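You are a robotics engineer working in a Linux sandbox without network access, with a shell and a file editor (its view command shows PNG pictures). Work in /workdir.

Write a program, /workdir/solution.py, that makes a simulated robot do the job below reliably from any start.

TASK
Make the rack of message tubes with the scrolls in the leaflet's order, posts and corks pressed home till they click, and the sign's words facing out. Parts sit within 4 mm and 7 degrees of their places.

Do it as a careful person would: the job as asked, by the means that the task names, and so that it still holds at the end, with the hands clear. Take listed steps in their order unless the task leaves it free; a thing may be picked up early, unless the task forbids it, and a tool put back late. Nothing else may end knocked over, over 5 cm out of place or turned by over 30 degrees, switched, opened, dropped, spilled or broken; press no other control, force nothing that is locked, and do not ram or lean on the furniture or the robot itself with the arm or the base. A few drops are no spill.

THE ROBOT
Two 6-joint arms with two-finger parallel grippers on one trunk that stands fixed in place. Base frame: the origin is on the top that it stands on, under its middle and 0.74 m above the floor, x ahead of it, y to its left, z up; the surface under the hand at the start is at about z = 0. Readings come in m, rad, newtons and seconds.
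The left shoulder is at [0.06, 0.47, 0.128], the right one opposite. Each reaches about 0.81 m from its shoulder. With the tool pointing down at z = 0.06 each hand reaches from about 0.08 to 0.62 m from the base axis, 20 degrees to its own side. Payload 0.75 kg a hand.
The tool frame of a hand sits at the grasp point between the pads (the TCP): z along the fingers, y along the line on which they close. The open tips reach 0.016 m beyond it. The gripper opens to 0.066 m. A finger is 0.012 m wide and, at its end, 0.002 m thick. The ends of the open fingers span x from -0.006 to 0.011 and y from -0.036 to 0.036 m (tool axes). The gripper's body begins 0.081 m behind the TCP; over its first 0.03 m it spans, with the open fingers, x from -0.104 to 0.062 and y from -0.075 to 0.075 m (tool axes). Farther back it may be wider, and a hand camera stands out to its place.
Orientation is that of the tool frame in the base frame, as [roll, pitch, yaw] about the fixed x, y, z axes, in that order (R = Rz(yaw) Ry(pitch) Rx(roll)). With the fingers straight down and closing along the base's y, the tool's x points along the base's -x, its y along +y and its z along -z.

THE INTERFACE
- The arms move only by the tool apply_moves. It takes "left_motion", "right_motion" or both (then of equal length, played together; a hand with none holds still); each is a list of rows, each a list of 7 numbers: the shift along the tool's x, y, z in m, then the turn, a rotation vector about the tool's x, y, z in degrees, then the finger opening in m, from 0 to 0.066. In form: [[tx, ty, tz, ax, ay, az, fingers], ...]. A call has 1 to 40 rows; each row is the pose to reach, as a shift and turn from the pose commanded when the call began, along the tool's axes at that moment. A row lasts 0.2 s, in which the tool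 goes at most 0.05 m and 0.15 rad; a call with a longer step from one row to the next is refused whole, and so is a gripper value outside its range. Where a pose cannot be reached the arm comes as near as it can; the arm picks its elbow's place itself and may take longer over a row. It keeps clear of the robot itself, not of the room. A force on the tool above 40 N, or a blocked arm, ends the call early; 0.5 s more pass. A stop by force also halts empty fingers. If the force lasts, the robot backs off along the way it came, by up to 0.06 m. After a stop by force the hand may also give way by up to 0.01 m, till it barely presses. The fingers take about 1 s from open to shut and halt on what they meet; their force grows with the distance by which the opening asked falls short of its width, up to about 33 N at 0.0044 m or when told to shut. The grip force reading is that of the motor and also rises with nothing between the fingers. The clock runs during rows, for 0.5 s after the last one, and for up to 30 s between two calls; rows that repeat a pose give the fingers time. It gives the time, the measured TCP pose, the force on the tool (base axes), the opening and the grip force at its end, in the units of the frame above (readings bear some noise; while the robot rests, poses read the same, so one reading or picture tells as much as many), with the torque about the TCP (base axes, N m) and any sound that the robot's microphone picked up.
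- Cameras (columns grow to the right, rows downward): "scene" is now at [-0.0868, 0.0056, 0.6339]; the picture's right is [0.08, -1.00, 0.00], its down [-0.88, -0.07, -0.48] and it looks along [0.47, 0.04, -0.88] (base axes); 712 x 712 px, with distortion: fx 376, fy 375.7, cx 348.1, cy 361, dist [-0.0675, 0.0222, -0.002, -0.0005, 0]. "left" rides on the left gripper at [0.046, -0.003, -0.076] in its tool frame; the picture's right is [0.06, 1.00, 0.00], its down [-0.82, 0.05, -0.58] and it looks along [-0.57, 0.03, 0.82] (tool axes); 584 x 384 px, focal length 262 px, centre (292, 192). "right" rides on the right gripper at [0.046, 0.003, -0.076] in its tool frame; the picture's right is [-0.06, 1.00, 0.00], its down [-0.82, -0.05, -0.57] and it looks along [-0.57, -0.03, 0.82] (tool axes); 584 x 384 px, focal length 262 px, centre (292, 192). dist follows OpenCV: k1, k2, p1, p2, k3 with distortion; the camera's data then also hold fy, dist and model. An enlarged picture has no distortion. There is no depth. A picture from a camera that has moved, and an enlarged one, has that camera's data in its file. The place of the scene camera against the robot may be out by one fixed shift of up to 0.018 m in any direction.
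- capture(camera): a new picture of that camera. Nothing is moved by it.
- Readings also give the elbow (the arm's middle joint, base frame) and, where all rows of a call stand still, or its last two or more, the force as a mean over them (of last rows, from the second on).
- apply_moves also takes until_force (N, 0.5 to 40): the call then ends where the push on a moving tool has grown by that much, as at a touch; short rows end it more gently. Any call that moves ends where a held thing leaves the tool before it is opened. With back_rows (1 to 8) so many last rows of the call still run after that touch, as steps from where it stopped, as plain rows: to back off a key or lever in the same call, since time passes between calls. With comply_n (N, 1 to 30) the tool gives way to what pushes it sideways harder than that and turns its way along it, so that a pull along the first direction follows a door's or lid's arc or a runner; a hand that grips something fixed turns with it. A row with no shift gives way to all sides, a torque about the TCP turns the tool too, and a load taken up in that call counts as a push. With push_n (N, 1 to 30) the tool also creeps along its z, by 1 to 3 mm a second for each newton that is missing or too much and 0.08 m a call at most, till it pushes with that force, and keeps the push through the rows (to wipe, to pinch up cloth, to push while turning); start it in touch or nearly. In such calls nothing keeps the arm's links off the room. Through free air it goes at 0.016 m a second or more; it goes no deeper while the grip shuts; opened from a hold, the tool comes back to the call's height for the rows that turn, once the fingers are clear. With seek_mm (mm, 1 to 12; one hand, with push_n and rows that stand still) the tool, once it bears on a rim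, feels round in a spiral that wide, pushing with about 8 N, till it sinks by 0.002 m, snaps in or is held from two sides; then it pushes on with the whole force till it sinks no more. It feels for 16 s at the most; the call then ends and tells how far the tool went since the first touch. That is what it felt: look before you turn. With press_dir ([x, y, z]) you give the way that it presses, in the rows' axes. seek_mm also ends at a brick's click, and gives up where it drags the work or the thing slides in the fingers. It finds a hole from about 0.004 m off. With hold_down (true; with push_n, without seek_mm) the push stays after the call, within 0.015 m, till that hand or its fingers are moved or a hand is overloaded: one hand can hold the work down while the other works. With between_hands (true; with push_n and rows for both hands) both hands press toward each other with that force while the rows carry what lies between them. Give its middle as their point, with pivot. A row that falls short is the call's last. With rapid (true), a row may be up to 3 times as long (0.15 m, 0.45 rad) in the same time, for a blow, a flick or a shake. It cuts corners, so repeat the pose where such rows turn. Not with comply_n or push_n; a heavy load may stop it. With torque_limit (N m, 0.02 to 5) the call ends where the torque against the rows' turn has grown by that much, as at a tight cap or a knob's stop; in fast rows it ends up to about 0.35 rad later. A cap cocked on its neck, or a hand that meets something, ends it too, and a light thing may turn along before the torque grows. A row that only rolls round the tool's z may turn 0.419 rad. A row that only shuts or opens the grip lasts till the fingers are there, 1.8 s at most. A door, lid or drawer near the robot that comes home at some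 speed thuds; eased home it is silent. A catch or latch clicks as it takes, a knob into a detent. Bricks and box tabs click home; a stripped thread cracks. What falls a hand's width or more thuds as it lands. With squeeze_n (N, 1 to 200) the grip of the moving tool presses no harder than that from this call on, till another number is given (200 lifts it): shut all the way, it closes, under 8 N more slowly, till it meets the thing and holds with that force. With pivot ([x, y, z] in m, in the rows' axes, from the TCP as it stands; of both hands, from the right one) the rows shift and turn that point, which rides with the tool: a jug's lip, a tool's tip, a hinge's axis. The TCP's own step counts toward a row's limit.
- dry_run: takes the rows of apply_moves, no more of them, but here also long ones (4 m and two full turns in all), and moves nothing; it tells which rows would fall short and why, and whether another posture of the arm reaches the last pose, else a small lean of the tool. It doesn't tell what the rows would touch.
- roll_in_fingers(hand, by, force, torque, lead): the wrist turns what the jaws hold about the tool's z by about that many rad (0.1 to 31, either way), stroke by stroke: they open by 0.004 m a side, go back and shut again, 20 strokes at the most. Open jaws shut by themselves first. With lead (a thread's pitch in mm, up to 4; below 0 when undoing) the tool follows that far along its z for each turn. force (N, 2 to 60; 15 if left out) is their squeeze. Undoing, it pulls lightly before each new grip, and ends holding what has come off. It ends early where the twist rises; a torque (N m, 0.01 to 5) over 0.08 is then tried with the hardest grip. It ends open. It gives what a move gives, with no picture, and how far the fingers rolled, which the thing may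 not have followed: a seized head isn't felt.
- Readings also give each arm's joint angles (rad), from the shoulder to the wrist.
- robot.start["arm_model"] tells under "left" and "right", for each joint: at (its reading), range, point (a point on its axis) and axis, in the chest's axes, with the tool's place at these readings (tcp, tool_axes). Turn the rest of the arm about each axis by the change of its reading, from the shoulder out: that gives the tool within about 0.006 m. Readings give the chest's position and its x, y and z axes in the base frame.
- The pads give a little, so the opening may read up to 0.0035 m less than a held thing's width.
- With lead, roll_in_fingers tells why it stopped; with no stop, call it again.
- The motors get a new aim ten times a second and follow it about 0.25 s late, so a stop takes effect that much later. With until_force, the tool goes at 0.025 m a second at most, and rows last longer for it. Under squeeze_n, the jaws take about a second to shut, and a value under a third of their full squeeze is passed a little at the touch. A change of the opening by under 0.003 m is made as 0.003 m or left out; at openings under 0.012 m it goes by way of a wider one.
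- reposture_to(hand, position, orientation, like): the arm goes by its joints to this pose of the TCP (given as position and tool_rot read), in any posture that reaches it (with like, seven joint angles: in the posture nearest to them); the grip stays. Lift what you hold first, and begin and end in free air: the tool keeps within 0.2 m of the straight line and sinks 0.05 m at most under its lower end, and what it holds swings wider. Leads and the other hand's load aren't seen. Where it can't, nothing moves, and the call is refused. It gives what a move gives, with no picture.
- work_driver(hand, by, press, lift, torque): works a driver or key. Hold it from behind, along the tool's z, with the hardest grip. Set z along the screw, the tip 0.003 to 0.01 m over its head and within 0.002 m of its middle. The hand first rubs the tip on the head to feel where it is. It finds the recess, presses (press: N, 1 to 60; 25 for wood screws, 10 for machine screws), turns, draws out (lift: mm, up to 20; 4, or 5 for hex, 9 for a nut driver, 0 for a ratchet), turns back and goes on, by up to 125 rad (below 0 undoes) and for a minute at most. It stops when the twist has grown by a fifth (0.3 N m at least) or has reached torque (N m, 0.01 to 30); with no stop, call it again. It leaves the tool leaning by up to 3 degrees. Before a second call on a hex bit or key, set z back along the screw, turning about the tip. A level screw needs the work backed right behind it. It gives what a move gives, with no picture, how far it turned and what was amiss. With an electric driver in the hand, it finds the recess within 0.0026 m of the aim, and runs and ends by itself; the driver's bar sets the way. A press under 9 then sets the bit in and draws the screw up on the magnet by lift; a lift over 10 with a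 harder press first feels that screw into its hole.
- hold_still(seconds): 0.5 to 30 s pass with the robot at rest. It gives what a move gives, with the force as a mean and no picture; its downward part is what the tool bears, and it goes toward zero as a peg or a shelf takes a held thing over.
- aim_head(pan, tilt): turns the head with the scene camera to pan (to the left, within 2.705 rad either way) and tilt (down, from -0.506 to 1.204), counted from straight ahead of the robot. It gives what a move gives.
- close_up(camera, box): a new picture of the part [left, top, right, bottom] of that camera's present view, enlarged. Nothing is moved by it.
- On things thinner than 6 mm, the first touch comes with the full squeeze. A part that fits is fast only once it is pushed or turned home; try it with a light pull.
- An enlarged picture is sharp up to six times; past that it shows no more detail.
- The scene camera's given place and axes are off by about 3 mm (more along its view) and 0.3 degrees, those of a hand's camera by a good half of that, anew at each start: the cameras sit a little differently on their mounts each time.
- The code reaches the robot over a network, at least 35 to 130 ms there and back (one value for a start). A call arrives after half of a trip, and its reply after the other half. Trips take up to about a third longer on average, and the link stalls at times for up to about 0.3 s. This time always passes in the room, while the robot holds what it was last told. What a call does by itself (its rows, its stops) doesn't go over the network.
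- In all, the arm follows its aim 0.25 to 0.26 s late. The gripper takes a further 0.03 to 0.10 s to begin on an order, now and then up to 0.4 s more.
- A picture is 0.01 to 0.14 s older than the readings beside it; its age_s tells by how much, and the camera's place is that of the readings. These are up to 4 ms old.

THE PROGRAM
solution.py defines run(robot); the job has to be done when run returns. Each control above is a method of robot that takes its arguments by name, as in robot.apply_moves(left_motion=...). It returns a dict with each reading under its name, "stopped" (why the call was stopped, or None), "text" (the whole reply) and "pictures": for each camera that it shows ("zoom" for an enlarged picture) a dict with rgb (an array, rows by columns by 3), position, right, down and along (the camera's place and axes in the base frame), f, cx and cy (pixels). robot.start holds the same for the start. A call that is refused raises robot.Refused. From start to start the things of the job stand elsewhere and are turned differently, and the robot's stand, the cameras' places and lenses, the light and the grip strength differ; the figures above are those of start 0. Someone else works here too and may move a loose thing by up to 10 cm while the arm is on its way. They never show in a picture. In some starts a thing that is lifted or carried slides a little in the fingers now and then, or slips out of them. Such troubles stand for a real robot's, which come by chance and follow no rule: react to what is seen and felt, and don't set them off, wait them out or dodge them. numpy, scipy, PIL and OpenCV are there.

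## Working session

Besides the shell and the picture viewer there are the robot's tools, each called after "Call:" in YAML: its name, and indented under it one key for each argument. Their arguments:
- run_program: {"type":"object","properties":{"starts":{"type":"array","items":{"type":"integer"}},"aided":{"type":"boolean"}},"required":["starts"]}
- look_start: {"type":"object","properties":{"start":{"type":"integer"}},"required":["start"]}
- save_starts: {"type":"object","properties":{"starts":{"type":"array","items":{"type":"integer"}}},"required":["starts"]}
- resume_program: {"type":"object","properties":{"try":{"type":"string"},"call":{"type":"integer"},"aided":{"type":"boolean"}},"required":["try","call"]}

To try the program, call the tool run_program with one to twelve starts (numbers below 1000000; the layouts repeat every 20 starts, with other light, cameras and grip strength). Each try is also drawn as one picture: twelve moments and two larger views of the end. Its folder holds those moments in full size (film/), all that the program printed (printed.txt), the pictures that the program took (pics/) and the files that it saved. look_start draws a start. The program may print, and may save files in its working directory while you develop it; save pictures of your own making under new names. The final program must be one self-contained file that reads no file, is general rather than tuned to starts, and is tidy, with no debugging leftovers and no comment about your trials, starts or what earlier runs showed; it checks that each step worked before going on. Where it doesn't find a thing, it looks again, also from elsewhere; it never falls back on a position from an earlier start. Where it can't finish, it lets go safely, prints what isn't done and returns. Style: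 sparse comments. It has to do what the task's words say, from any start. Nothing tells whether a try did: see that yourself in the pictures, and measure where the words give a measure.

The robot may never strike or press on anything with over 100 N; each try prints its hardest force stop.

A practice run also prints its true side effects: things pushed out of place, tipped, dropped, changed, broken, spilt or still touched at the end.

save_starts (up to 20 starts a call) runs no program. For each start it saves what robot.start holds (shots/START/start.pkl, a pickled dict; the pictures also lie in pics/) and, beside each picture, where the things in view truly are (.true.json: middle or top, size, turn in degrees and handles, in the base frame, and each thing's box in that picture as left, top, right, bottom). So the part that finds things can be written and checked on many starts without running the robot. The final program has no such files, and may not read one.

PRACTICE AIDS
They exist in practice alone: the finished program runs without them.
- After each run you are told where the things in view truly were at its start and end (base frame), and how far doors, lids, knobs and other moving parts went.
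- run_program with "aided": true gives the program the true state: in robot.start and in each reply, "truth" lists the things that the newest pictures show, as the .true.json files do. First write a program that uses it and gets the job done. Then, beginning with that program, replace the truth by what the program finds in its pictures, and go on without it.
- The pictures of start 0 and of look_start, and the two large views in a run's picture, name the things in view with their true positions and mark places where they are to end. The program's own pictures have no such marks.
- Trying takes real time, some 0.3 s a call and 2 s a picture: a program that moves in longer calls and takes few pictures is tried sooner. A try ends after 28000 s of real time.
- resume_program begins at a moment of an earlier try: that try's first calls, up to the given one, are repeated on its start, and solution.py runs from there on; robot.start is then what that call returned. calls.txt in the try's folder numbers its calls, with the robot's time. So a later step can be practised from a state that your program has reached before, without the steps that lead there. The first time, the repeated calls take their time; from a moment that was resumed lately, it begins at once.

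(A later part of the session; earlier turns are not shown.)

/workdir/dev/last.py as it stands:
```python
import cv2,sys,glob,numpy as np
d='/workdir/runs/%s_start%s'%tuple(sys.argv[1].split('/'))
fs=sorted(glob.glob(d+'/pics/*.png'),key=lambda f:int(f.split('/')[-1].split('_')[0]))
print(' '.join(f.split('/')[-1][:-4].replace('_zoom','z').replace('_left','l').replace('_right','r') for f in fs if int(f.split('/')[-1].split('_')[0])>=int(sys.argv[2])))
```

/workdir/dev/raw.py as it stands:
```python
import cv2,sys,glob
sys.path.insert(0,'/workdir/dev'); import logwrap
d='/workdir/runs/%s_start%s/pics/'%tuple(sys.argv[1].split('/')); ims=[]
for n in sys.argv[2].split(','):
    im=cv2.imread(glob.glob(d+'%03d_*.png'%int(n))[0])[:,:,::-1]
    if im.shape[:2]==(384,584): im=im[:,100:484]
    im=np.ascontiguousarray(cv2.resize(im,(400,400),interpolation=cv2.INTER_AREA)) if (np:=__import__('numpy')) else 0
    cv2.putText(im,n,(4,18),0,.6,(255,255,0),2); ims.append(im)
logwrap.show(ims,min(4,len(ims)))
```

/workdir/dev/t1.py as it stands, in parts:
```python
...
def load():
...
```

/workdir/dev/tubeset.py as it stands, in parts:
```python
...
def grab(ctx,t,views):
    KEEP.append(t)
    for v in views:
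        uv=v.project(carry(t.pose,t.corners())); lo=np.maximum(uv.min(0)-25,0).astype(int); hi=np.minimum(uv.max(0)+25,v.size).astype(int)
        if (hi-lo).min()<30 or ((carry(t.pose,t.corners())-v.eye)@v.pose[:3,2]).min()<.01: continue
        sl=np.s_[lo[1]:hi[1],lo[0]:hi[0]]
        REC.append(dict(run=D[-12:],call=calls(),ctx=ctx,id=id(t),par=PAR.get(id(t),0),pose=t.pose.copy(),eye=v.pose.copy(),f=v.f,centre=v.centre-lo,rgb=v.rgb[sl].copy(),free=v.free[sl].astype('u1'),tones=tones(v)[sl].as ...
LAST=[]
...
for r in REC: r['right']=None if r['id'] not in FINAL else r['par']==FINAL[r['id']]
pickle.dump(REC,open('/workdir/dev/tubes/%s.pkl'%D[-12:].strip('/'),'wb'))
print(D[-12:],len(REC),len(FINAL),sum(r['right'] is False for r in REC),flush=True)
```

```bash
cd /workdir && sed -i "s#%D\[-12:\].strip('/')#%os.path.basename(D)#; s#run=D\[-12:\]#run=os.path.basename(D)#" dev/tubeset.py && (for s in 9 6; do python3 dev/tubeset.py runs/074_start$s | tail -1; done) & cd /workdir; sleep 1; for s in 3; do python3 dev/tubeset.py runs/074_start$s | tail -1; done; wait; sed -n '/^\[245\]/,/^\[275\]/p' runs/074_start6/notes.txt | cut -c1-160 | head -40; cat src/e_arm.py
```

```text
s/074_start9 61 5 34
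s/074_start3 67 5 11
s/074_start6 56 5 13
[245]   grip 0 23.8
[251]   fit tube r4 [-1.  -0.2  0.3 -4.  -1.3  0. ] 0.614 
[251]   fit tube r12 [-0.  -0.   0.   0.8 -0.7 -0. ] 0.613 
[251]   fit tube r12 [-0.  -0.   0.   0.8 -0.7 -0. ] 0.613 
[251]   fit tube r12 [ 0.   0.   2.1  0.1 -0.3 -0. ] 0.568 
[251] ENDS tube up 1.0 0.159 0.145 
[251]   fit base r5 [-0.  -0.1  0.3  1.3  1.4  1.1] 0.678 
[251] ENTER tube right tilt 31
[252]   peck [  4.4   0.8  -4.8   4.7  11.8 -10.1] push -9.0
[253]   peck [  3.6   0.1  -6.2  -0.6  16.3 -10.3] push -10.4
[254]   peck [ 4.6  6.6  2.6 23.1  1.  -5.4] push -5.6
[257]   sink 3 [ 1.8  6.1  5.7 26.   4.1 -0.4] push 6.5 snap
[258]   peck [  3.6   4.9  -0.6  17.   12.4 -17.8] push -8.0
[265]   sink 7 [ 0.1  4.1  1.1 21.6 12.7 -7.4] push 3.7 snap
[265] ENTERED 1
[266] ENTER tube right tilt 36
[267] SETBACK the right hand was held off its way
[267] RECOVER
[305]   fit base r5 [-0.4 -0.5  0.4  3.9  6.7  2. ] 0.776 
[305]   fit tube block r5 [-0.3 -0.   0.3 -1.   0.3 -0.8] 0.872 
[305]   fit scroll block r5 [ 0.  -0.1 -0.   1.6 -0.4  2. ] 0.658 
[305]   fit sign r5 [-0.4  0.1  0.6  0.4  1.1 -3. ] 0.711 
[305]   fit tube r5 [-0.3 -0.2  0.3 -0.3 -1.5  0. ] 0.662 
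[305]   fit tube r5 [ -2.   -1.6   0.8  -5.    0.6 -10.6] 0.394 
[305]   fit tube r5 [-0.1  0.2 -0.1 -0.4  0.7  0. ] 0.617 
[305]   fit tube r5 [ 0.5  0.2 -0.3  0.8 -0.9 -0. ] 0.522 
[305]   fit cork r5 [-0.1  0.   0.   0.3 -1.3 -0. ] 0.874 
[305]   fit cork r5 [-0.   0.   0.2  0.   0.   0. ] 0.797 
[305]   fit cork r5 [-0.1 -0.   0.3 -0.1 -0.3 -0. ] 0.543 
[305]   fit cork r5 [-0.   0.1  0.  -0.3 -0.4 -0. ] 0.524 
[305]   fit cork r5 [ -0.3  -0.2   0.4  -0.3  -0.  -11.8] 0.624 
[305] SURVEY t[-29 262  53]:1.19 t[ 46 452  13]:1.00 t[128 178  52]:0.99 t[154 301  53]:0.97 c[143 249  20]:1.35 c[81 59 20]:1.33 c[ 122 -191   21]:1.29 c[  78 
[305] PLAN tube cost 1.7 right from [  18.4 -137.8  172.7] up 0.8 pitch 32 goal cpu 0.1
[309]   fit tube r4 [ -0.3  -2.1  -0.2 -15.7   0.2   0.1] 0.224 
[309]   fit tube r12 [ -7.6  -0.8   1.7 -67.4 147.1  -1.1] 0.366 
[309]   fit tube r12 [ -5.5  -1.6   0.3 -93.4 237.8  -4.4] 0.168 
[309]   fit tube r12 [  4.5   3.7   6.3  29.1 -12.5  -9.7] 0.545 
[309]   fit tube r12 [-0.   0.   0.   0.6  0.8 -0.3] 0.547 
[309]   fit tube r12 [ 1.5  0.5  4.  -0.8  3.8 -0.2] 0.501 
[309] ENDS tube up 0.9 0.145 0.146 
# ---------------------------------------------------------------- the arms

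UPPER_ARM, FOREARM, HAND, CRANK = 0.30594, 0.300, 0.1998, 0.1974
JOINT_LOW = np.array([-2.9, -1.7, 0.55, -1.35, 0.25, -2.9])
JOINT_HIGH = np.array([2.9, 1.15, 2.95, 1.35, 2.1, 2.9])
JOINT_STIFFNESS = np.array([43, 265, 227, 10, 37, 10.4])
# By how much a joint trails its aim: from friction, and for each metre of the hand's lever.
JOINT_FRICTION = np.array([3.7, 9.5, 6.1, 2.5, 4.9, 5.6]) * 1e-3
JOINT_SAG = np.array([0, 47, 22, 140, 48, 0]) * 1e-3
SHOULDER = np.eye(6)[1]
RUN_UP = np.array([8, 0, 0, 12, 0, 12]) * 1e-3
FINGER_TIP, WIDE_OPEN = 0.016, 0.066
# Points on the fingers' rail, the camera, the hand's overhang and the wrist.
GRIPPER_BODY = [
    np.vstack([lattice(np.linspace(-1, 1, 5) * (0.035 - 0.2 * abs(y)), [y], [-0.078, -0.105])
               for y in np.linspace(-0.075, 0.075, 11)]),
    lattice([0.030, 0.046, 0.062], [-0.015, 0, 0.015], [-0.078, -0.100]),
    np.vstack([lattice(np.linspace(-0.104, -0.032, 5), [-0.024, 0, 0.024], [-0.088]),
               lattice([-0.115, -0.032], [-0.024, 0, 0.024], [-0.110, -0.135])]),
    lattice([-0.04, 0, 0.04], [-0.04, 0, 0.04], [-0.105, -0.14, -0.18, -0.22])]
# Spread of the errors in the joint readings, the shoulder's place, and the camera's place and turn.
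CALIBRATION_PRIOR = weights([0.015] * 3, [0.05] * 3, [0.008] * 3, [0.002] * 3, [0.005] * 3)
VIEW_NOISE = inv(weights([0.0002] * 3, [0.0007] * 3))


def forward(q):
    waist = turn(2, q[..., 0])
    R = waist @ turn(1, q[..., 1] + q[..., 2])
    wrist = (waist @ turn(1, q[..., 1] + CRANK))[..., 2] * UPPER_ARM + R[..., 2] * FOREARM
    R = R @ turn(2, q[..., 3]) @ turn(1, q[..., 4]) @ turn(2, q[..., 5])
    return frame(wrist + R[..., 2] * HAND, R)


def inverse(T):
    w = T[..., :3, 3] - T[..., :3, 2] * HAND
    waist, out = np.arctan2(w[..., 1], w[..., 0]), norm(w[..., :2], axis=-1)
    bend = np.arccos(np.clip(((w ** 2).sum(-1) - UPPER_ARM ** 2 - FOREARM ** 2) / (2 * UPPER_ARM * FOREARM), -1, 1))
    upper = np.arctan2(out, w[..., 2]) - np.arctan2(FOREARM * np.sin(bend), UPPER_ARM + FOREARM * np.cos(bend))
    R = np.swapaxes(turn(2, waist) @ turn(1, upper + bend), -1, -2) @ T[..., :3, :3]
    return np.stack([waist, upper - CRANK, bend + CRANK, np.arctan2(R[..., 1, 2], R[..., 0, 2]),
                     np.arccos(np.clip(R[..., 2, 2], -1, 1)), np.arctan2(R[..., 2, 1], -R[..., 2, 0])], -1)


def jacobian(q, about):
    return offset(forward(q + np.eye(6) * 1e-5) @ frame(about), forward(q) @ frame(about)).T / 1e-5


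def lead(q, ways):
    """How far the aim runs ahead of joints that move the given ways (-1 to 1)."""
    sag = -JOINT_SAG * jacobian(q, [0, 0, -0.12])[2]
    return ways * (JOINT_FRICTION + 0.4 * abs(sag)) - sag


def pointing(azimuth, tilt=0.0, roll=0.0):
    return turn(2, azimuth) @ turn(1, np.pi - tilt) @ turn(2, roll)


def finger_points(opening, side):
    points = []
    for back in (0, 0.004, 0.009, 0.015, 0.022, 0.030, 0.040, 0.052, 0.066, 0.078):
        k = min(back / 0.066, 1)
        xs = np.linspace(-0.004 - 0.025 * k, 0.010 + 0.018 * k, 3 + int(3 * k))
        points.append(lattice(xs, side * (opening / 2 + np.array([0, 0.002 + 0.024 * k])), [FINGER_TIP - back]))
    return np.vstack(points)


def gripper_points(opening):
    """Points on the gripper's skin, and the room that each should keep."""
    points = np.vstack([finger_points(opening, -1), finger_points(opening, 1), *GRIPPER_BODY])
    return points, np.clip((FINGER_TIP - points[:, 2]) * 0.06, 0, 0.012)


class Link:
    """The robot's controls; keeps what the microphone picks up."""

    def __init__(self, robot):
        self.robot, self.start, self.heard = robot, robot.start, ''

    def __call__(self, control, **arguments):
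        try:
            reply = getattr(self.robot, control)(**arguments)
        except self.robot.Refused as why:
            raise Setback(str(why))
        self.heard += str(reply.get('heard') or '')
        return reply

    @property
    def clicked(self):
        return 'snap' in self.heard


class Arm:
    def __init__(self, robot, side):
        self.robot, self.side, self.sign = robot, side, 1 if side == 'left' else -1
        self.stand = frame([0.06, 0.47 * self.sign, 0.128])
        self.origin = np.eye(4)
        self.errors, self.covariance, self.views = np.zeros(15), inv(CALIBRATION_PRIOR), []
        self.opening, self.held = WIDE_OPEN, None
        self.read(robot.start)
        self.aim = self.joints
        self.mount = inv(self.stand @ forward(self.joints)) @ stated_pose(robot.start['pictures'][side])
        self.rest = inverse(frame([0.19, -0.02 * self.sign, 0.172], pointing(0)))

    def read(self, reply):
        R = Rotation.from_euler('xyz', reply[self.side + '_tool_rot']).as_matrix()
        self.joints = inverse(inv(self.stand) @ frame(reply[self.side + '_position'], R))
        self.width = reply[self.side + '_gripper_width']

    def tool(self, q, errors=None):
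        errors = self.errors if errors is None else errors
        return frame(errors[6:9]) @ self.origin @ self.stand @ forward(q + errors[:6])

    def camera(self, q, errors):
        return self.tool(q, errors) @ frame(errors[9:12]) @ self.mount @ frame(R=rot(errors[12:]))

    def joints_for(self, T):
        return inverse(inv(frame(self.errors[6:9]) @ self.origin @ self.stand) @ T) - self.errors[:6]

    @property
    def pose(self):
        return self.tool(self.joints)

    @property
    def shoulder(self):
        return (self.origin @ self.stand)[:3, 3] + self.errors[6:9]

    @property
    def lost(self):
        """Whether the fingers have shut on nothing where they held a thing."""
        return self.held is not None and self.width < 1.1 * self.held.radius

    @property
    def parked(self):
        return self.aim is self.rest

    def unhindered(self, q):
        """Whether the elbow keeps off the wall at the table's right end, and the forearm off the trunk."""
        trunk = -self.stand[:3, 3] @ turn(2, q[..., 0])
        wrist = UPPER_ARM * np.sin(q[..., 1] + CRANK) + FOREARM * np.sin(q[..., 1] + q[..., 2])
        off_trunk = np.hypot(np.maximum(trunk[..., 0] - wrist, 0), trunk[..., 1]) > 0.10
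        return off_trunk & (self.shoulder[1] + 0.3 * np.sin(q[..., 0]) * np.sin(q[..., 1]) > 0.062 - TABLE_END)

    def reaches(self, q):
        return ((q > JOINT_LOW) & (q < JOINT_HIGH)).all(-1) & self.unhindered(q)

    def reset(self):
        """Goes to the resting pose, after which the commanded pose is known."""
        T = self.stand @ forward(self.rest)
        self.read(self.robot('reposture_to', hand=self.side, position=T[:3, 3].tolist(),
                             orientation=Rotation.from_matrix(T[:3, :3]).as_euler('xyz').tolist()))
        self.aim = self.rest

    def play(self, aims, **options):
        """One row for each set of joints."""
        for first in range(0, len(aims), 40):
            chunk = np.array(aims[first:first + 40])
            steps = offset(inv(forward(self.aim)) @ forward(chunk), np.eye(4))
            rows = np.c_[steps[:, :3], steps[:, 3:] / DEG, np.full(len(chunk), self.opening)]
            reply = self.robot('apply_moves', **{self.side + '_motion': rows.tolist()}, **options)
            self.read(reply)
            stopped = reply['stopped'] or 'out of reach' in reply['text'] and 'the %s arm fell short' % self.side
            self.aim = self.joints if stopped else chunk[-1]
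            if stopped:
                raise Setback(stopped)

    def sweep(self, vias, step=0.035):
        """Moves the aim through the sets of joints, in rows no longer than the step."""
        aims, last = [], self.aim
        for q in vias:
            poses = forward(np.linspace(last, q, 9))
            travel = offset(poses[1:], poses[:-1])
            n = 8 * max(norm(travel[:, :3], axis=1).max() / step, norm(travel[:, 3:], axis=1).max() / 0.13)
            aims += list(np.linspace(last, q, int(n) + 2)[1:])
            last = q
        self.play(aims)

    def follow(self, path, step):
        """Takes the joints along the path, with the aim leading each by its slack."""
        aims, ways = [], np.zeros(6)
        for a, b in zip(path, path[1:]):
            before, ways = ways, np.clip(ways + (b - a) / 0.004, -1, 1)
            aims += [a + lead(a, ways)] * (not aims or bool(abs(ways - before).max() > 0.7)) + [b + lead(b, ways)]
        self.sweep(aims, step)

    def line(self, goal, step=0.012):
        change = offset(goal, self.pose)
        n = int(max(norm(change[:3]) / step, norm(change[3:]) / 0.08)) + 1
        path = self.joints_for(nudged(self.pose, np.outer(np.arange(n + 1) / n, change)))
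        if abs(np.diff(path, axis=0)).max() > 0.5:
            raise NoRoom('the %s arm has no straight way there' % self.side)
        self.follow(path, 2 * step)

    def peck(self, goal, run_up=True):
        """Rises and comes down on the goal. Joints stick in small steps, so the idle ones take a run-up."""
        top, half, near, end = self.joints_for(lifted(goal, np.array([0.011, 0.007, 0.0035, 0])))
        start = top - np.sign(end - top + 1e-6 * self.sign) * RUN_UP * run_up
        up = self.joints_for(lifted(self.pose, max(0.001, goal[2, 3] + 0.010 - self.pose[2, 3])))
        self.follow([self.joints, up, start, half, half, near, end], 0.03)
        if norm(self.error(goal, np.zeros(3))[:2]) > 0.012:
            raise Setback('the %s hand was held off its way' % self.side)

    def error(self, goal, about):
        return offset(goal @ frame(about), self.pose @ frame(about))

    def motion(self, about):
        """How a point of the tool shifts and turns with each joint."""
        return np.kron(np.eye(2), self.origin[:3, :3]) @ jacobian(self.joints + self.errors[:6], about)

    @property
    def push(self):
        """The downward force that the shoulder has beyond its friction."""
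        beyond = (self.aim - self.joints - lead(self.joints, 1))[1]
        return beyond * JOINT_STIFFNESS[1] / norm(forward(self.joints)[:2, 3])

    def sink(self, goal, about, force=4.0):
        """Lowers the tool by the shoulder; gives how far above the goal it was held up."""
        for _ in range(25):
            left = -self.error(goal, about)[2]
            if left < 0.0006 or self.push > force:
                break
            slack = max(0, (self.joints + lead(self.joints, 0.5) - self.aim)[1])
            self.play([self.aim + SHOULDER * (slack - min(0.8 * left + 0.0002, 0.004) / self.motion(about)[2, 1])])
        return left

    def bear(self, force, about, track):
        """Has a point of the tool push down with that force, on the upright through the track pose."""
        q = self.joints_for(lifted(track, -self.error(track, about)[2]))
        self.sweep([q + lead(q, SHOULDER) - force * self.motion(about)[2] / JOINT_STIFFNESS], 0.008)

    def relax(self, rows=1):
        """Stops pushing."""
        self.sweep([self.joints + lead(self.joints, 0.3 * SHOULDER)] * rows)

    def grip(self, opening, **options):
        self.opening = opening
        self.play([self.aim], **options)

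    def forearm(self):
        """Points about the forearm, in the tool frame."""
        back = (turn(2, self.joints[3]) @ turn(1, self.joints[4]) @ turn(2, self.joints[5]))[2]
        return np.vstack([lattice(*[[-0.035, 0.035]] * 3) - HAND * UP - length * back for length in (0, 0.22)])

    def mask(self, view, body=False):
        parts = [finger_points(self.width + 0.002, side) for side in (-1, 1)] + [*GRIPPER_BODY, self.forearm()] * body
        clear = np.ones_like(view.free)
        for points in parts:
            view.blot(clear, carry(self.pose, points))
        view.free = view.free * cv2.erode(clear, np.ones((7, 7)))

    def look(self, things, wide=False):
        """A picture by the hand's camera; where it shows the mat well, it also refines the calibration."""
        picture = self.robot('capture', camera=self.side)['pictures'][self.side]
        q = self.joints = inverse(inv(self.stand) @ stated_pose(picture) @ inv(self.mount))
        view = View(picture, self.camera(q, self.errors))
        self.mask(view)
        J = np.stack([offset(self.camera(q, self.errors + e * 1e-5), view.pose) for e in np.eye(15)], 1) / 1e-5
        spread = J @ self.covariance @ J.T + 9 * VIEW_NOISE
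        if np.trace(spread[3:, 3:]) > 0.012 ** 2:
            view.match_mat(spread, things)
            wide = True
        info = None if wide else view.locate(spread, things)
        if info is None:
            info = view.locate(spread + inv(weights([0.004] * 3, [0.008] * 3)), things, (12, 6, 3))
        view.located = info is not None
        if view.located:
            self.views.append((q, view.pose, np.linalg.cholesky(inv(inv(info + np.eye(6)) + VIEW_NOISE))))
            self.calibrate()
        view.pose = self.camera(q, self.errors)
        return view

    def calibrate(self):
        q, seen, root = (np.array(a) for a in zip(*self.views))

        def misfit(errors):
            return np.einsum('ni,nij->nj', offset(self.camera(q, errors), seen), root).ravel()

        for scale in (300.0, 20.0, 4.0):
            self.errors, info = solve(misfit, CALIBRATION_PRIOR / scale ** 2, scale, self.errors, 2)
        self.covariance = inv(info * scale ** 2 + CALIBRATION_PRIOR)
```

```bash
cd /workdir && sed -n '/STEP 1 /,/STEP 5 /p' runs/074_start6/notes.txt | grep -v ' fit \|peck\|grip\|ENDS\|SURVEY' | cut -c1-140 | head -60; python3 dev/last.py 074/6 225 | cut -c1-200; python3 dev/raw.py 074/6 236,237,250,251
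```

```text
[40] STEP 1 post 0.11
[40] PLAN post cost 5.54 left from [-186.5   -7.3    8.6] up 0.0 pitch -55 (array([-10., 350.,  10.]), 1) cpu 1.5
[48]   sink 1 [ 0.2  0.4 -0.2  2.8  1.9 -1.4] push -0.7 
[56]   sink 1 [-0.8  0.1  4.6 -2.9  2.3  0.4] push 6.7 
[56] LETGO post [0.  0.  0.6]
[59] PLAN post cost 0.56 left from [-10.8 350.1  35. ] up 1.0 pitch 0 goal cpu 0.2
[66]   sink 1 [-0.3  0.1  0.1  0.   3.9  1.8] push -0.3 
[72] ENTER post left tilt 0
[76]   sink 1 [-0.1  0.7 -1.   1.9  4.   2.2] push 0.3 
[76] ENTERED 1
[77]    bear 4 [ 0.1  0.1 -9.   1.8  4.  -0.1] F [3.3, -2.9, 9.2] 
[78]    bear 9 [ 0.1  0.3 -9.3  2.7  2.9 -1.1] F [2.4, -3.5, 15.8] 
[79]    bear 14 [ -0.1   0.6 -10.6   3.    4.9  -1.2] F [6.7, -7.8, 19.8] snap
[80] LETGO post [-0.1  0.4 -3.7]
[83] STEP 2 post -0.11
[83] PLAN post cost 6.38 right from [-180.5  -72.5    8.7] up 0.0 pitch -55 (array([ -50., -340.,   10.]), 1) cpu 1.3
[92]   sink 2 [-0.6  0.   0.5 -1.  -5.3  3.5] push 4.3 snap
[101]   sink 2 [-1.1  0.7  3.2 10.  18.5 -9.4] push 6.8 snap
[101] LETGO post [ 0.   0.  -0.8]
[104] PLAN post cost 0.694 right from [ -51.1 -339.3   35. ] up 1.0 pitch 0 goal cpu 0.3
[111]   sink 1 [-0.4 -0.3 -0.1  0.9  5.4  7.8] push -0.6 snap
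[117] ENTER post right tilt 0
[121]   sink 1 [ 0.4 -0.5 -0.3 -1.5  2.1 -3.3] push 0.7 
[121] ENTERED 1
[122]    bear 4 [ 0.2 -0.6 -9.6 -1.6  2.  -0.2] F [4.2, 5.7, 8.8] 
[123]    bear 9 [ 0.3 -0.5 -9.9 -1.4  1.   1.8] F [6.1, 7.1, 16.0] 
[124]    bear 14 [  0.1  -0.6 -10.8  -3.5   1.7   1.8] F [3.5, 4.7, 18.9] snap
[125] LETGO post [-0.  -0.3 -3.8]
[128] STEP 3
[128] STEP 4 plate 0
[128] PLAN plate cost 0.94 left from [-95.2   0.1  21.5] up 1.0 pitch 12 goal cpu 0.0
[135]   sink 1 [-0.6  1.3 -1.2  2.4 -0.8 -3.6] push 0.7 snap
[137] SETBACK stopped in row 8 (left hand): the held thing left the tool; the commanded pose is now the measured one
[137] RECOVER
[175] PLAN plate cost 1.38 left from [-95.8   1.2  21.3] up 1.0 pitch -12 goal cpu 0.0
[182]   sink 1 [-0.3  0.8 -0.5  1.9  1.9  4.8] push -0.5 snap
[184] SETBACK stopped in row 8 (left hand): the held thing left the tool; the commanded pose is now the measured one
[184] RECOVER
[213] PLAN plate cost 1.47 left from [-96.9   1.5  21. ] up 1.0 pitch 12 goal cpu 0.0
[221]   sink 2 [-0.3  0.4 -0.4  1.8  4.1  3. ] push 0.1 snap
[227] ENTER plate left tilt 12
[232]   sink 2 [-0.4  1.   0.6  5.2  9.1 -1.8] push 0.6 snap
[232] ENTERED 1
[232] LETGO plate [-0.4  1.   1.6]
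[237] INSPECT plate 1 0.429
[237] STEP 5 tube -0.08
227l 231l 234l 238r 242r 245r 250l 259l 260z 270l 271z 275r 276z 285r 286z 309z 310z 311z 314l 317l 320l 323l 326l 331r 334r 337r 340r 343r 347r 348z 353z 354z 355z 358l 361l 364l 368l 371l 375r 378r Traceback (most recent call last):
  File "/workdir/dev/raw.py", line 5, in <module>
    im=cv2.imread(glob.glob(d+'%03d_*.png'%int(n))[0])[:,:,::-1]
                  ~~~~~~~~~~~~~~~~~~~~~~~~~~~~~~~~^^^
IndexError: list index out of range
```

View /workdir/v/a.png

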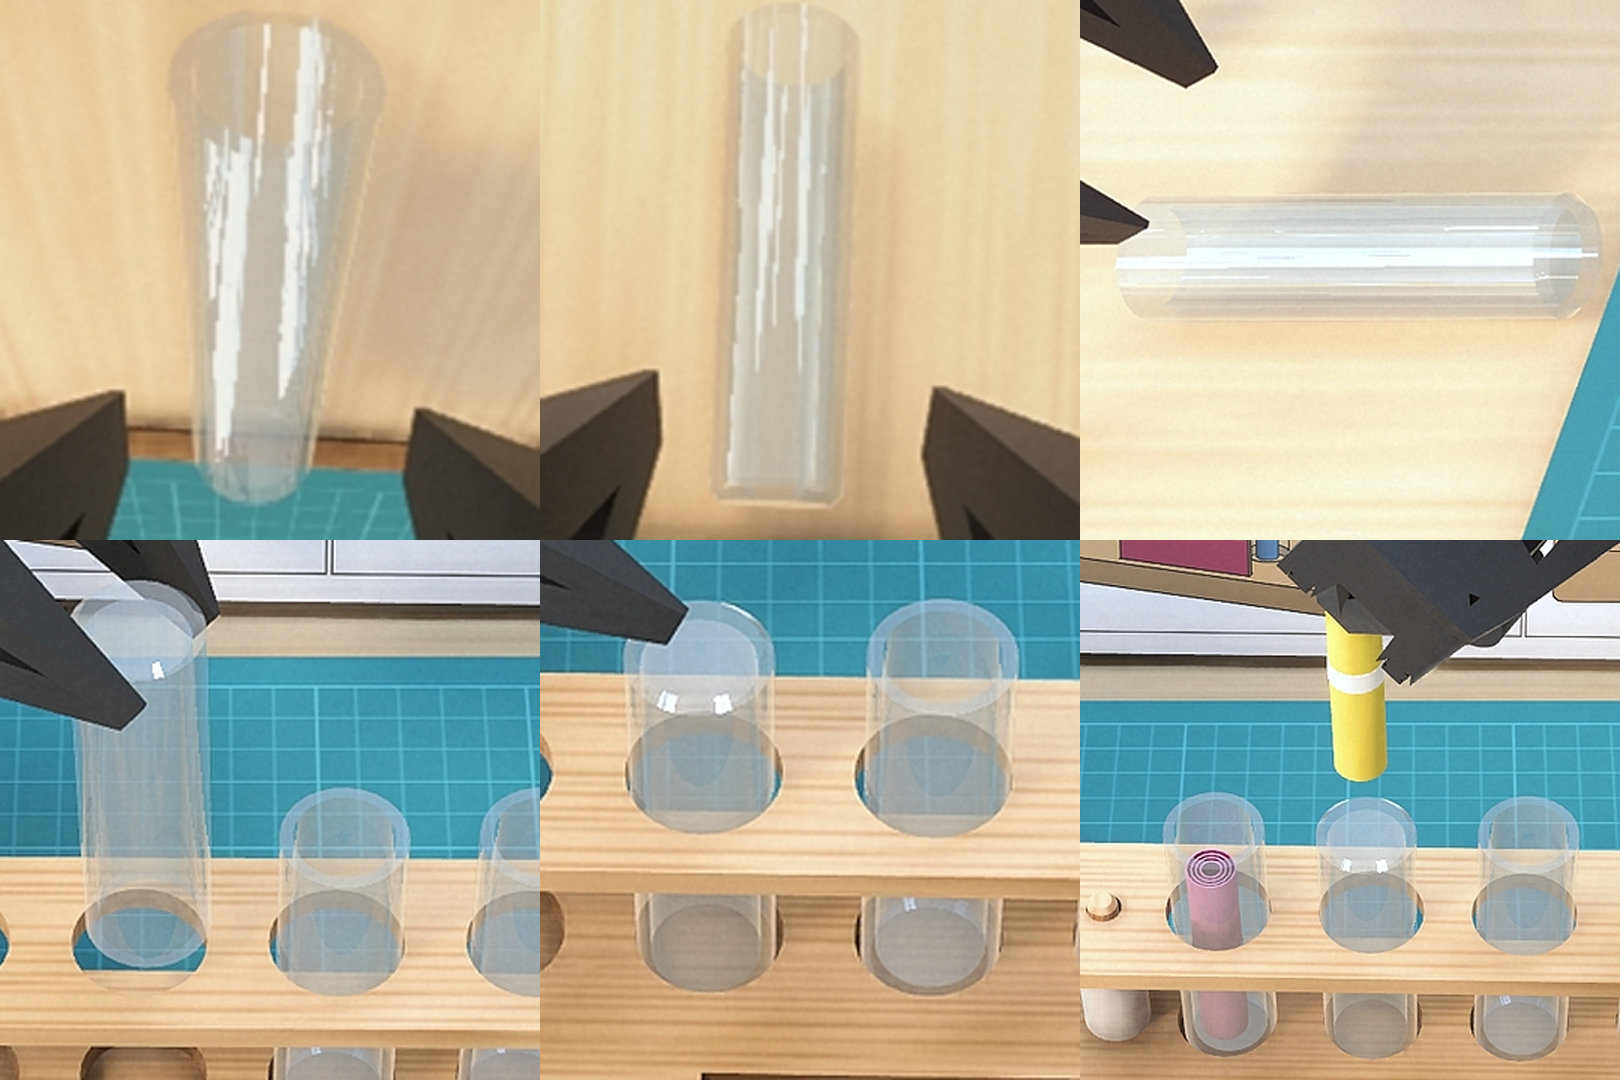

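```bash
cd /workdir && python3 dev/raw.py 074/6 285,286,310; python3 - <<'E'
import pickle,numpy as np
np.set_printoptions(precision=3,suppress=True,linewidth=200)
L=pickle.load(open('/workdir/runs/074_start6/log.pkl','rb'))
for i in range(247,269):
    r=L[i][2]
    if 'right_position' in r: print(i,L[i][0],np.array(r['right_position']),np.array(r['right_ft_force']),np.array(r['right_elbow']),np.array(r['right_joint angles']))
E
cat src/f_plan.py
```

```text
247 apply_moves [ 0.468 -0.015  0.194] [-19.4 -20.7  -9.8] [ 0.206 -0.31   0.344] [ 0.831  0.59   0.     0.899  0.03   1.152 -0.014]
248 apply_moves [ 0.399 -0.063  0.185] [13.2 15.2  3.9] [ 0.146 -0.367  0.403] [ 0.878  0.258  0.     1.457 -0.005  0.911  0.021]
249 apply_moves [ 0.394 -0.065  0.162] [12.  13.4  2.8] [ 0.145 -0.367  0.403] [ 0.885  0.255  0.     1.546 -0.014  0.815  0.03 ]
252 apply_moves [ 0.397 -0.066  0.146] [-2.1 -0.8  4.2] [ 0.148 -0.364  0.401] [ 0.878  0.269  0.     1.58  -0.007  0.763  0.03 ]
253 apply_moves [ 0.394 -0.067  0.145] [-0.6  0.8  5.2] [ 0.147 -0.365  0.402] [ 0.881  0.265  0.     1.588 -0.005  0.766  0.028]
254 apply_moves [ 0.393 -0.061  0.146] [ 5.6  9.3 15.4] [ 0.146 -0.365  0.402] [0.887 0.264 0.    1.597 0.    0.733 0.024]
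255 apply_moves [ 0.394 -0.062  0.146] [-4.4 -3.   9.4] [ 0.146 -0.365  0.402] [0.885 0.264 0.    1.597 0.003 0.731 0.023]
256 apply_moves [ 0.394 -0.062  0.146] [-2.6 -1.5 15. ] [ 0.146 -0.365  0.402] [0.885 0.264 0.    1.597 0.003 0.731 0.023]
257 apply_moves [ 0.394 -0.062  0.146] [-7.6 -7.4 14.1] [ 0.146 -0.365  0.402] [0.883 0.264 0.    1.597 0.005 0.731 0.024]
258 apply_moves [ 0.392 -0.064  0.143] [3.2 5.5 9.8] [ 0.146 -0.365  0.402] [0.885 0.264 0.    1.604 0.    0.737 0.035]
259 apply_moves [ 0.392 -0.064  0.143] [ 1.8  4.6 13.7] [ 0.146 -0.365  0.402] [ 0.885  0.264  0.     1.606 -0.002  0.735  0.033]
260 apply_moves [ 0.392 -0.064  0.142] [ 0.5  1.7 14.2] [ 0.146 -0.365  0.402] [ 0.885  0.264  0.     1.606 -0.002  0.733  0.033]
261 apply_moves [ 0.393 -0.063  0.142] [ 3.6  5.3 16. ] [ 0.146 -0.365  0.402] [0.885 0.264 0.    1.607 0.    0.728 0.033]
262 apply_moves [ 0.393 -0.063  0.142] [-4.1 -3.3 11. ] [ 0.146 -0.365  0.402] [0.883 0.265 0.    1.607 0.009 0.726 0.021]
263 apply_moves [ 0.393 -0.063  0.142] [-2.3 -1.1 14.3] [ 0.146 -0.365  0.402] [0.883 0.265 0.    1.607 0.009 0.726 0.021]
264 apply_moves [ 0.393 -0.064  0.142] [-7.  -8.4  9.1] [ 0.146 -0.365  0.402] [0.883 0.265 0.    1.607 0.007 0.728 0.028]
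265 apply_moves [ 0.393 -0.064  0.142] [-5.6 -5.3 13.1] [ 0.146 -0.365  0.402] [0.883 0.265 0.    1.607 0.007 0.728 0.028]
266 apply_moves [ 0.4   -0.057  0.137] [ 8.2  8.7 25.3] [ 0.148 -0.363  0.401] [ 0.881  0.274  0.     1.635 -0.002  0.625  0.042]
267 apply_moves [ 0.401 -0.056  0.129] [ 8.7  8.6 26.7] [ 0.149 -0.361  0.399] [ 0.887  0.284  0.     1.651 -0.019  0.593  0.07 ]
268 apply_moves [ 0.402 -0.056  0.129] [-11.5 -11.2  -0.6] [ 0.151 -0.361  0.399] [0.878 0.286 0.    1.648 0.01  0.593 0.047]
# ---------------------------------------------------------------- planning

# The height on a thing that is gripped, and the tool's z at which that point lies.
GRIP_POINT = {'post': (0.029, 0.008), 'tube': (0.074, 0.007), 'cork': (0.0165, 0.0125), 'scroll': (0.059, 0.009),
              'plate': (0.003, 0.0125), 'sign': (0.026, 0.013)}
# The height that is gripped where the fingers come from the thing's foot.
FOOT_GRIP = {'post': 0.020, 'tube': 0.011, 'cork': 0.012, 'scroll': 0.020}
# The tool's z at which the axis lies where the fingers come from the side.
SIDE_GRIP = {'post': 0.0118, 'tube': 0.008, 'cork': 0.012, 'scroll': 0.0127}
OPENING = {'post': 0.028, 'tube': 0.035, 'cork': 0.035, 'scroll': 0.024, 'plate': 0.056, 'sign': 0.0125}
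PAD_X = 0.003
PITCHES = DEG * np.array([-180, -150, -135, -120, -90, -55, -45, -35, -25, -12,
                          0, 12, 22, 32, 42, 52, 60, 90, 120, 135, 150])
# A lying part may be gripped askew where room is short; the closing fingers turn it straight.
SKEWS = DEG * np.array([0, -12, 12, -23, 23, -34, 34])
TRANSFER_COST = 2.5
# With the elbow straighter than this, the joints' friction reads as a force that may stop the arm.
STRETCHED = 0.8
# By how much the middle of a route may go up, and in toward the shoulder.
DETOURS = ((0, 0), (0.02, 0), (0.04, 0.03), (0.06, 0.07), (0.08, 0.12), (0.10, 0.2), (0.02, -0.04), (0.05, -0.08))


def holds_for(kind):
    """Poses of a thing in the tool frame; at pitch 0 the fingers point at its top."""
    height, depth = GRIP_POINT[kind]
    if kind in ROUND:
        grips = [(FOOT_GRIP[kind] if abs(p) > 2 else height, SIDE_GRIP[kind] if abs(p) > 0.5 else depth,
                  turn(1, np.pi + p)) for p in PITCHES]
    else:
        grips = [(height, depth, turn(1, np.pi + p) @ turn(2, s * np.pi / 2)) for p in PITCHES[7:14] for s in (1, -1)]
    return np.array([frame([PAD_X, 0, z], R) @ frame([0, 0, -h]) for h, z, R in grips])


def pokes_for(kind):
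    """Poses of a thing in the tool frame that have the lowest corner of the shut fingers on its top."""
    turns = holds_for(kind)[:, :3, :3]
    turns = turns[turns[:, 2, 2] < -0.8]
    tips = lattice([PAD_X], [0], [FINGER_TIP]) - np.outer(np.sign(turns[:, 0, 2].round(3)), [0.005, 0, 0])
    return frame(tips, turns) @ frame([0, 0, -SOLIDS[kind][-1][2]])


def spins(kind, pose):
    """The poses that look the same as this one."""
    if kind not in ROUND:
        return pose @ frame(R=turn(2, np.array([0, np.pi] if kind == 'plate' else [0])))
    if abs(pose[2, 2]) > 0.9:
        return pose @ frame(R=turn(2, np.arange(36) * 10 * DEG))
    level = unit(np.cross(UP, pose[:3, 2]))
    flat = frame(pose[:3, 3], np.c_[np.cross(level, pose[:3, 2]), level, pose[:3, 2]])
    return flat @ frame(R=turn(2, np.add.outer([0, 180], [0, -12, 12, -25, 25]).ravel() * DEG))


def end_on(holds):
    """The cost of holds in which the hand's camera looks along the thing, and so can't tell where its foot is."""
    return 4 * np.exp(-(norm(np.cross(holds[:, :3, 2], [-0.48, 0, 0.88]), axis=1) / 0.3) ** 2)


class Space:
    """What the grippers must keep off, the tool poses that have failed, and the height that clears the parts."""

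    def __init__(self, things, fixed, mishaps):
        self.mishaps = mishaps
        self.footprints = fixed + [row for t in things for row in t.footprints()]
        self.clear = 0.022 + max([0.06] + [row[-1] for t in things if t.kind != 'leaflet' for row in t.footprints()])

    def hover(self, tools, low=1.0):
        """Raises the tool poses till the fingers and the lowest point of their load clear the parts."""
        return lifted(tools, np.maximum(self.clear - np.minimum(low, tools[..., 2, 3] - 0.018), 0.02))

    def rate(self, arms, thing, pose, holds, care=1.0):
        """For each arm and hold, the cost of coming straight down to the thing at that pose, and the best tool pose."""
        tools, skews = spins(thing.kind, pose) @ inv(holds)[:, None], 0
        if thing.kind in ROUND and thing.lying and pose is thing.seat:
            skews, pads = np.repeat(SKEWS, tools.shape[1]), frame([PAD_X, 0, SIDE_GRIP[thing.kind]])
            tools = np.tile(tools @ pads, (len(SKEWS), 1, 1))
            tools = frame(tools[..., :3, 3], turn(2, skews) @ tools[..., :3, :3]) @ inv(pads)
        hovers = self.hover(tools, lowest(thing, pose))
        cost = []
        for arm in arms:
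            q, above = arm.joints_for(tools), arm.joints_for(hovers)
            ok = arm.reaches(q) & arm.reaches(above) & (abs(q - above).max(-1) < 1.2) & (tools[..., 2, 2] < -0.45)
            strain = 0.6 * q[..., 3] ** 2 + 0.04 * q[..., 5] ** 2 + np.exp((STRETCHED - above[..., 2]) / 0.1)
            turning = 0.04 * ((tools - arm.pose)[..., :3, :3] ** 2).sum((-1, -2))
            cost.append(np.where(ok, strain + turning + 2 * care * (1 + tools[..., 2, 2]), np.inf))
        cost = np.array(cost) + 40 * abs(skews)
        for mishap in self.mishaps:
            cost += 2 * np.exp(-(((tools - mishap) * [2.5, 2.5, 4, 18]) ** 2).sum((-1, -2)))
        ok = np.isfinite(cost).any(0)
        if ok.any():
            points, margin = gripper_points(OPENING[thing.kind])
            P = carry(tools[ok], points)
            room = (distances(self.footprints, P) - margin).min(1)
            ground = (distances([(0, 0, 0, *MAT_HALF, 0, MAT_TOP), (0, 0, 0, 9, 9, 0, 0)], P) - margin).min(1)
            cost[:, ok] += np.exp(np.minimum([1.2 - room / 0.003 + 2 * (room < 0.001), -ground / 0.001], 9)).sum(0)
            cost[:, ok] += np.where((room > -0.002) & (ground > -0.0015), 0, np.inf)
        return cost.min(-1), tools[np.arange(len(holds)), cost.argmin(-1)]

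    def spots(self, count):
        """Free places well apart, in the scene camera's sight."""
        xy = lattice(np.arange(-0.22, 0.03, 0.01), np.arange(-0.37, 0.375, 0.01))
        low, high = (distances(self.footprints, np.c_[xy, np.full(len(xy), z)]) for z in (0.0, 0.05))
        worth = np.minimum(low, 0.05) + np.minimum(high, 0.06) - 0.03 * abs(xy[:, 1]) - 0.02 * (floor_at(xy) == 0)
        free = (low > 0.024) & (abs((abs(xy) - MAT_HALF).max(1)) > 0.028)
        found = []
        while free.any() and len(found) < count:
            i = np.argmax(np.where(free, worth, -1))
            found.append((np.r_[xy[i], floor_at(xy[i])], min(low[i], abs((abs(xy[i]) - MAT_HALF).max()))))
            free &= norm(xy - xy[i], axis=1) > 0.075
        return found

    def resting_poses(self, thing, upright):
        """Poses in which the thing may be put down for a while: on its foot, or else in the other ways."""
        spots = self.spots(12)
        if upright:
            return [frame(p) for p, _ in spots] if thing.kind != 'scroll' else []
        roomy = [p for p, room in spots if room > thing.length / 2 + 0.012][:4]
        lying = [frame(p + thing.radius * UP, turn(2, a * DEG) @ turn(1, np.pi / 2)) @ frame([0, 0, -thing.length / 2])
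                 for p in roomy for a in range(0, 360, 60)]
        if thing.kind == 'cork':
            return [frame(p + thing.length * UP, turn(0, np.pi)) for p in roomy] + lying
        return lying

    def route(self, arm, goal):
        """Joint vias from the arm's aim to the goal that keep the gripper and its load off the things."""
        points, margin = gripper_points(max(arm.opening, 0.03))
        if arm.held:
            load = carry(arm.held.seat, arm.held.corners())
            points, margin = np.vstack([points, load]), np.r_[margin, np.zeros(len(load))]
        best = None
        for up, inward in DETOURS:
            between = np.linspace(arm.aim, goal, 5)[1:-1]
            T = arm.tool(between)
            vias = arm.joints_for(frame(up * UP + inward * unit((arm.shoulder - T[:, :3, 3]) * [1, 1, 0])) @ T)
            vias = list(vias[arm.reaches(vias) & (abs(vias - between).max(1) < 1.2) & (up > 0)])
            legs = zip([arm.aim] + vias, vias + [goal])
            path = np.vstack([np.linspace(a, b, 36 // (len(vias) + 1), endpoint=False) for a, b in legs])[2:-1]
            drooping = np.array([q - lead(q, ways) for q, ways in zip(path, np.sign(np.gradient(path, axis=0)))])
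            room = (distances(self.footprints, carry(arm.tool(drooping), points)) - margin).min()
            room -= 0.01 * (~arm.unhindered(path)).sum()
            if best is None or room > best[0] + 0.002:
                best = room, vias + [goal]
            if room > 0.012:
                break
        return best[1]


def plan(site, things, goal, care=1.0, regrip=False):
    """The first move on the cheapest way of one of the things to the goal, or without one onto its foot at a free spot.

    Gives the cost, the thing, the arm, the hold and the pose to take it to.
    """
    first, arms = things[0], site.arms
    holds = holds_for(first.kind)
    # On its stand, the plate leaves room for a deeper grip.
    if first.kind == 'plate' and lowest(first) > MAT_TOP + 0.006:
        holds = lifted(holds, -0.0035)
    if first.bearer in arms:
        holds = np.vstack([holds, first.seat[None]])
        picks = np.full((1, len(arms), len(holds)), np.inf)
        picks[0, arms.index(first.bearer), -1] = 0
    else:
        picks = np.array([site.space(t).rate(arms, t, t.pose, holds)[0] for t in things])
    space = site.space(*things[:len(things) == 1])
    later = site.space(first.bearer in arms and first, ahead=True)
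    ends = [goal] if goal is not None else later.resting_poses(first, True)
    poses, costs = [], []
    for stage in range(3 if first.kind in ROUND and np.isfinite(picks).any() else 1):
        more = ends if stage == 0 else later.resting_poses(first, stage == 1)
        poses += more
        costs += [space.rate(arms, first, pose, holds, care if stage == 0 else 1.0)[0] for pose in more]
        table = np.array(costs).reshape(-1, len(arms), len(holds))
        if goal is not None and first.kind in ROUND:
            table[0] += end_on(holds)
            table[0, :, -1] += 20 * regrip
        to_go = np.where(np.arange(len(poses)) < len(ends), 0, np.inf)
        for _ in range(4):
            onward = table + to_go[:, None, None]
            via = TRANSFER_COST + (table + onward.min(0, initial=np.inf)).min((1, 2))
            to_go = np.minimum(to_go, via)
        total = picks + onward.min(0, initial=np.inf)
        if total.min() < picks.min() + (stage + 1) * (TRANSFER_COST + 1.5 * stage):
            break
    if not np.isfinite(total).any():
        return np.inf, None, None, None, None
    t, a, h = np.unravel_index(total.argmin(), total.shape)
    return total.min(), things[t], arms[a], holds[h], poses[onward[:, a, h].argmin()]
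```

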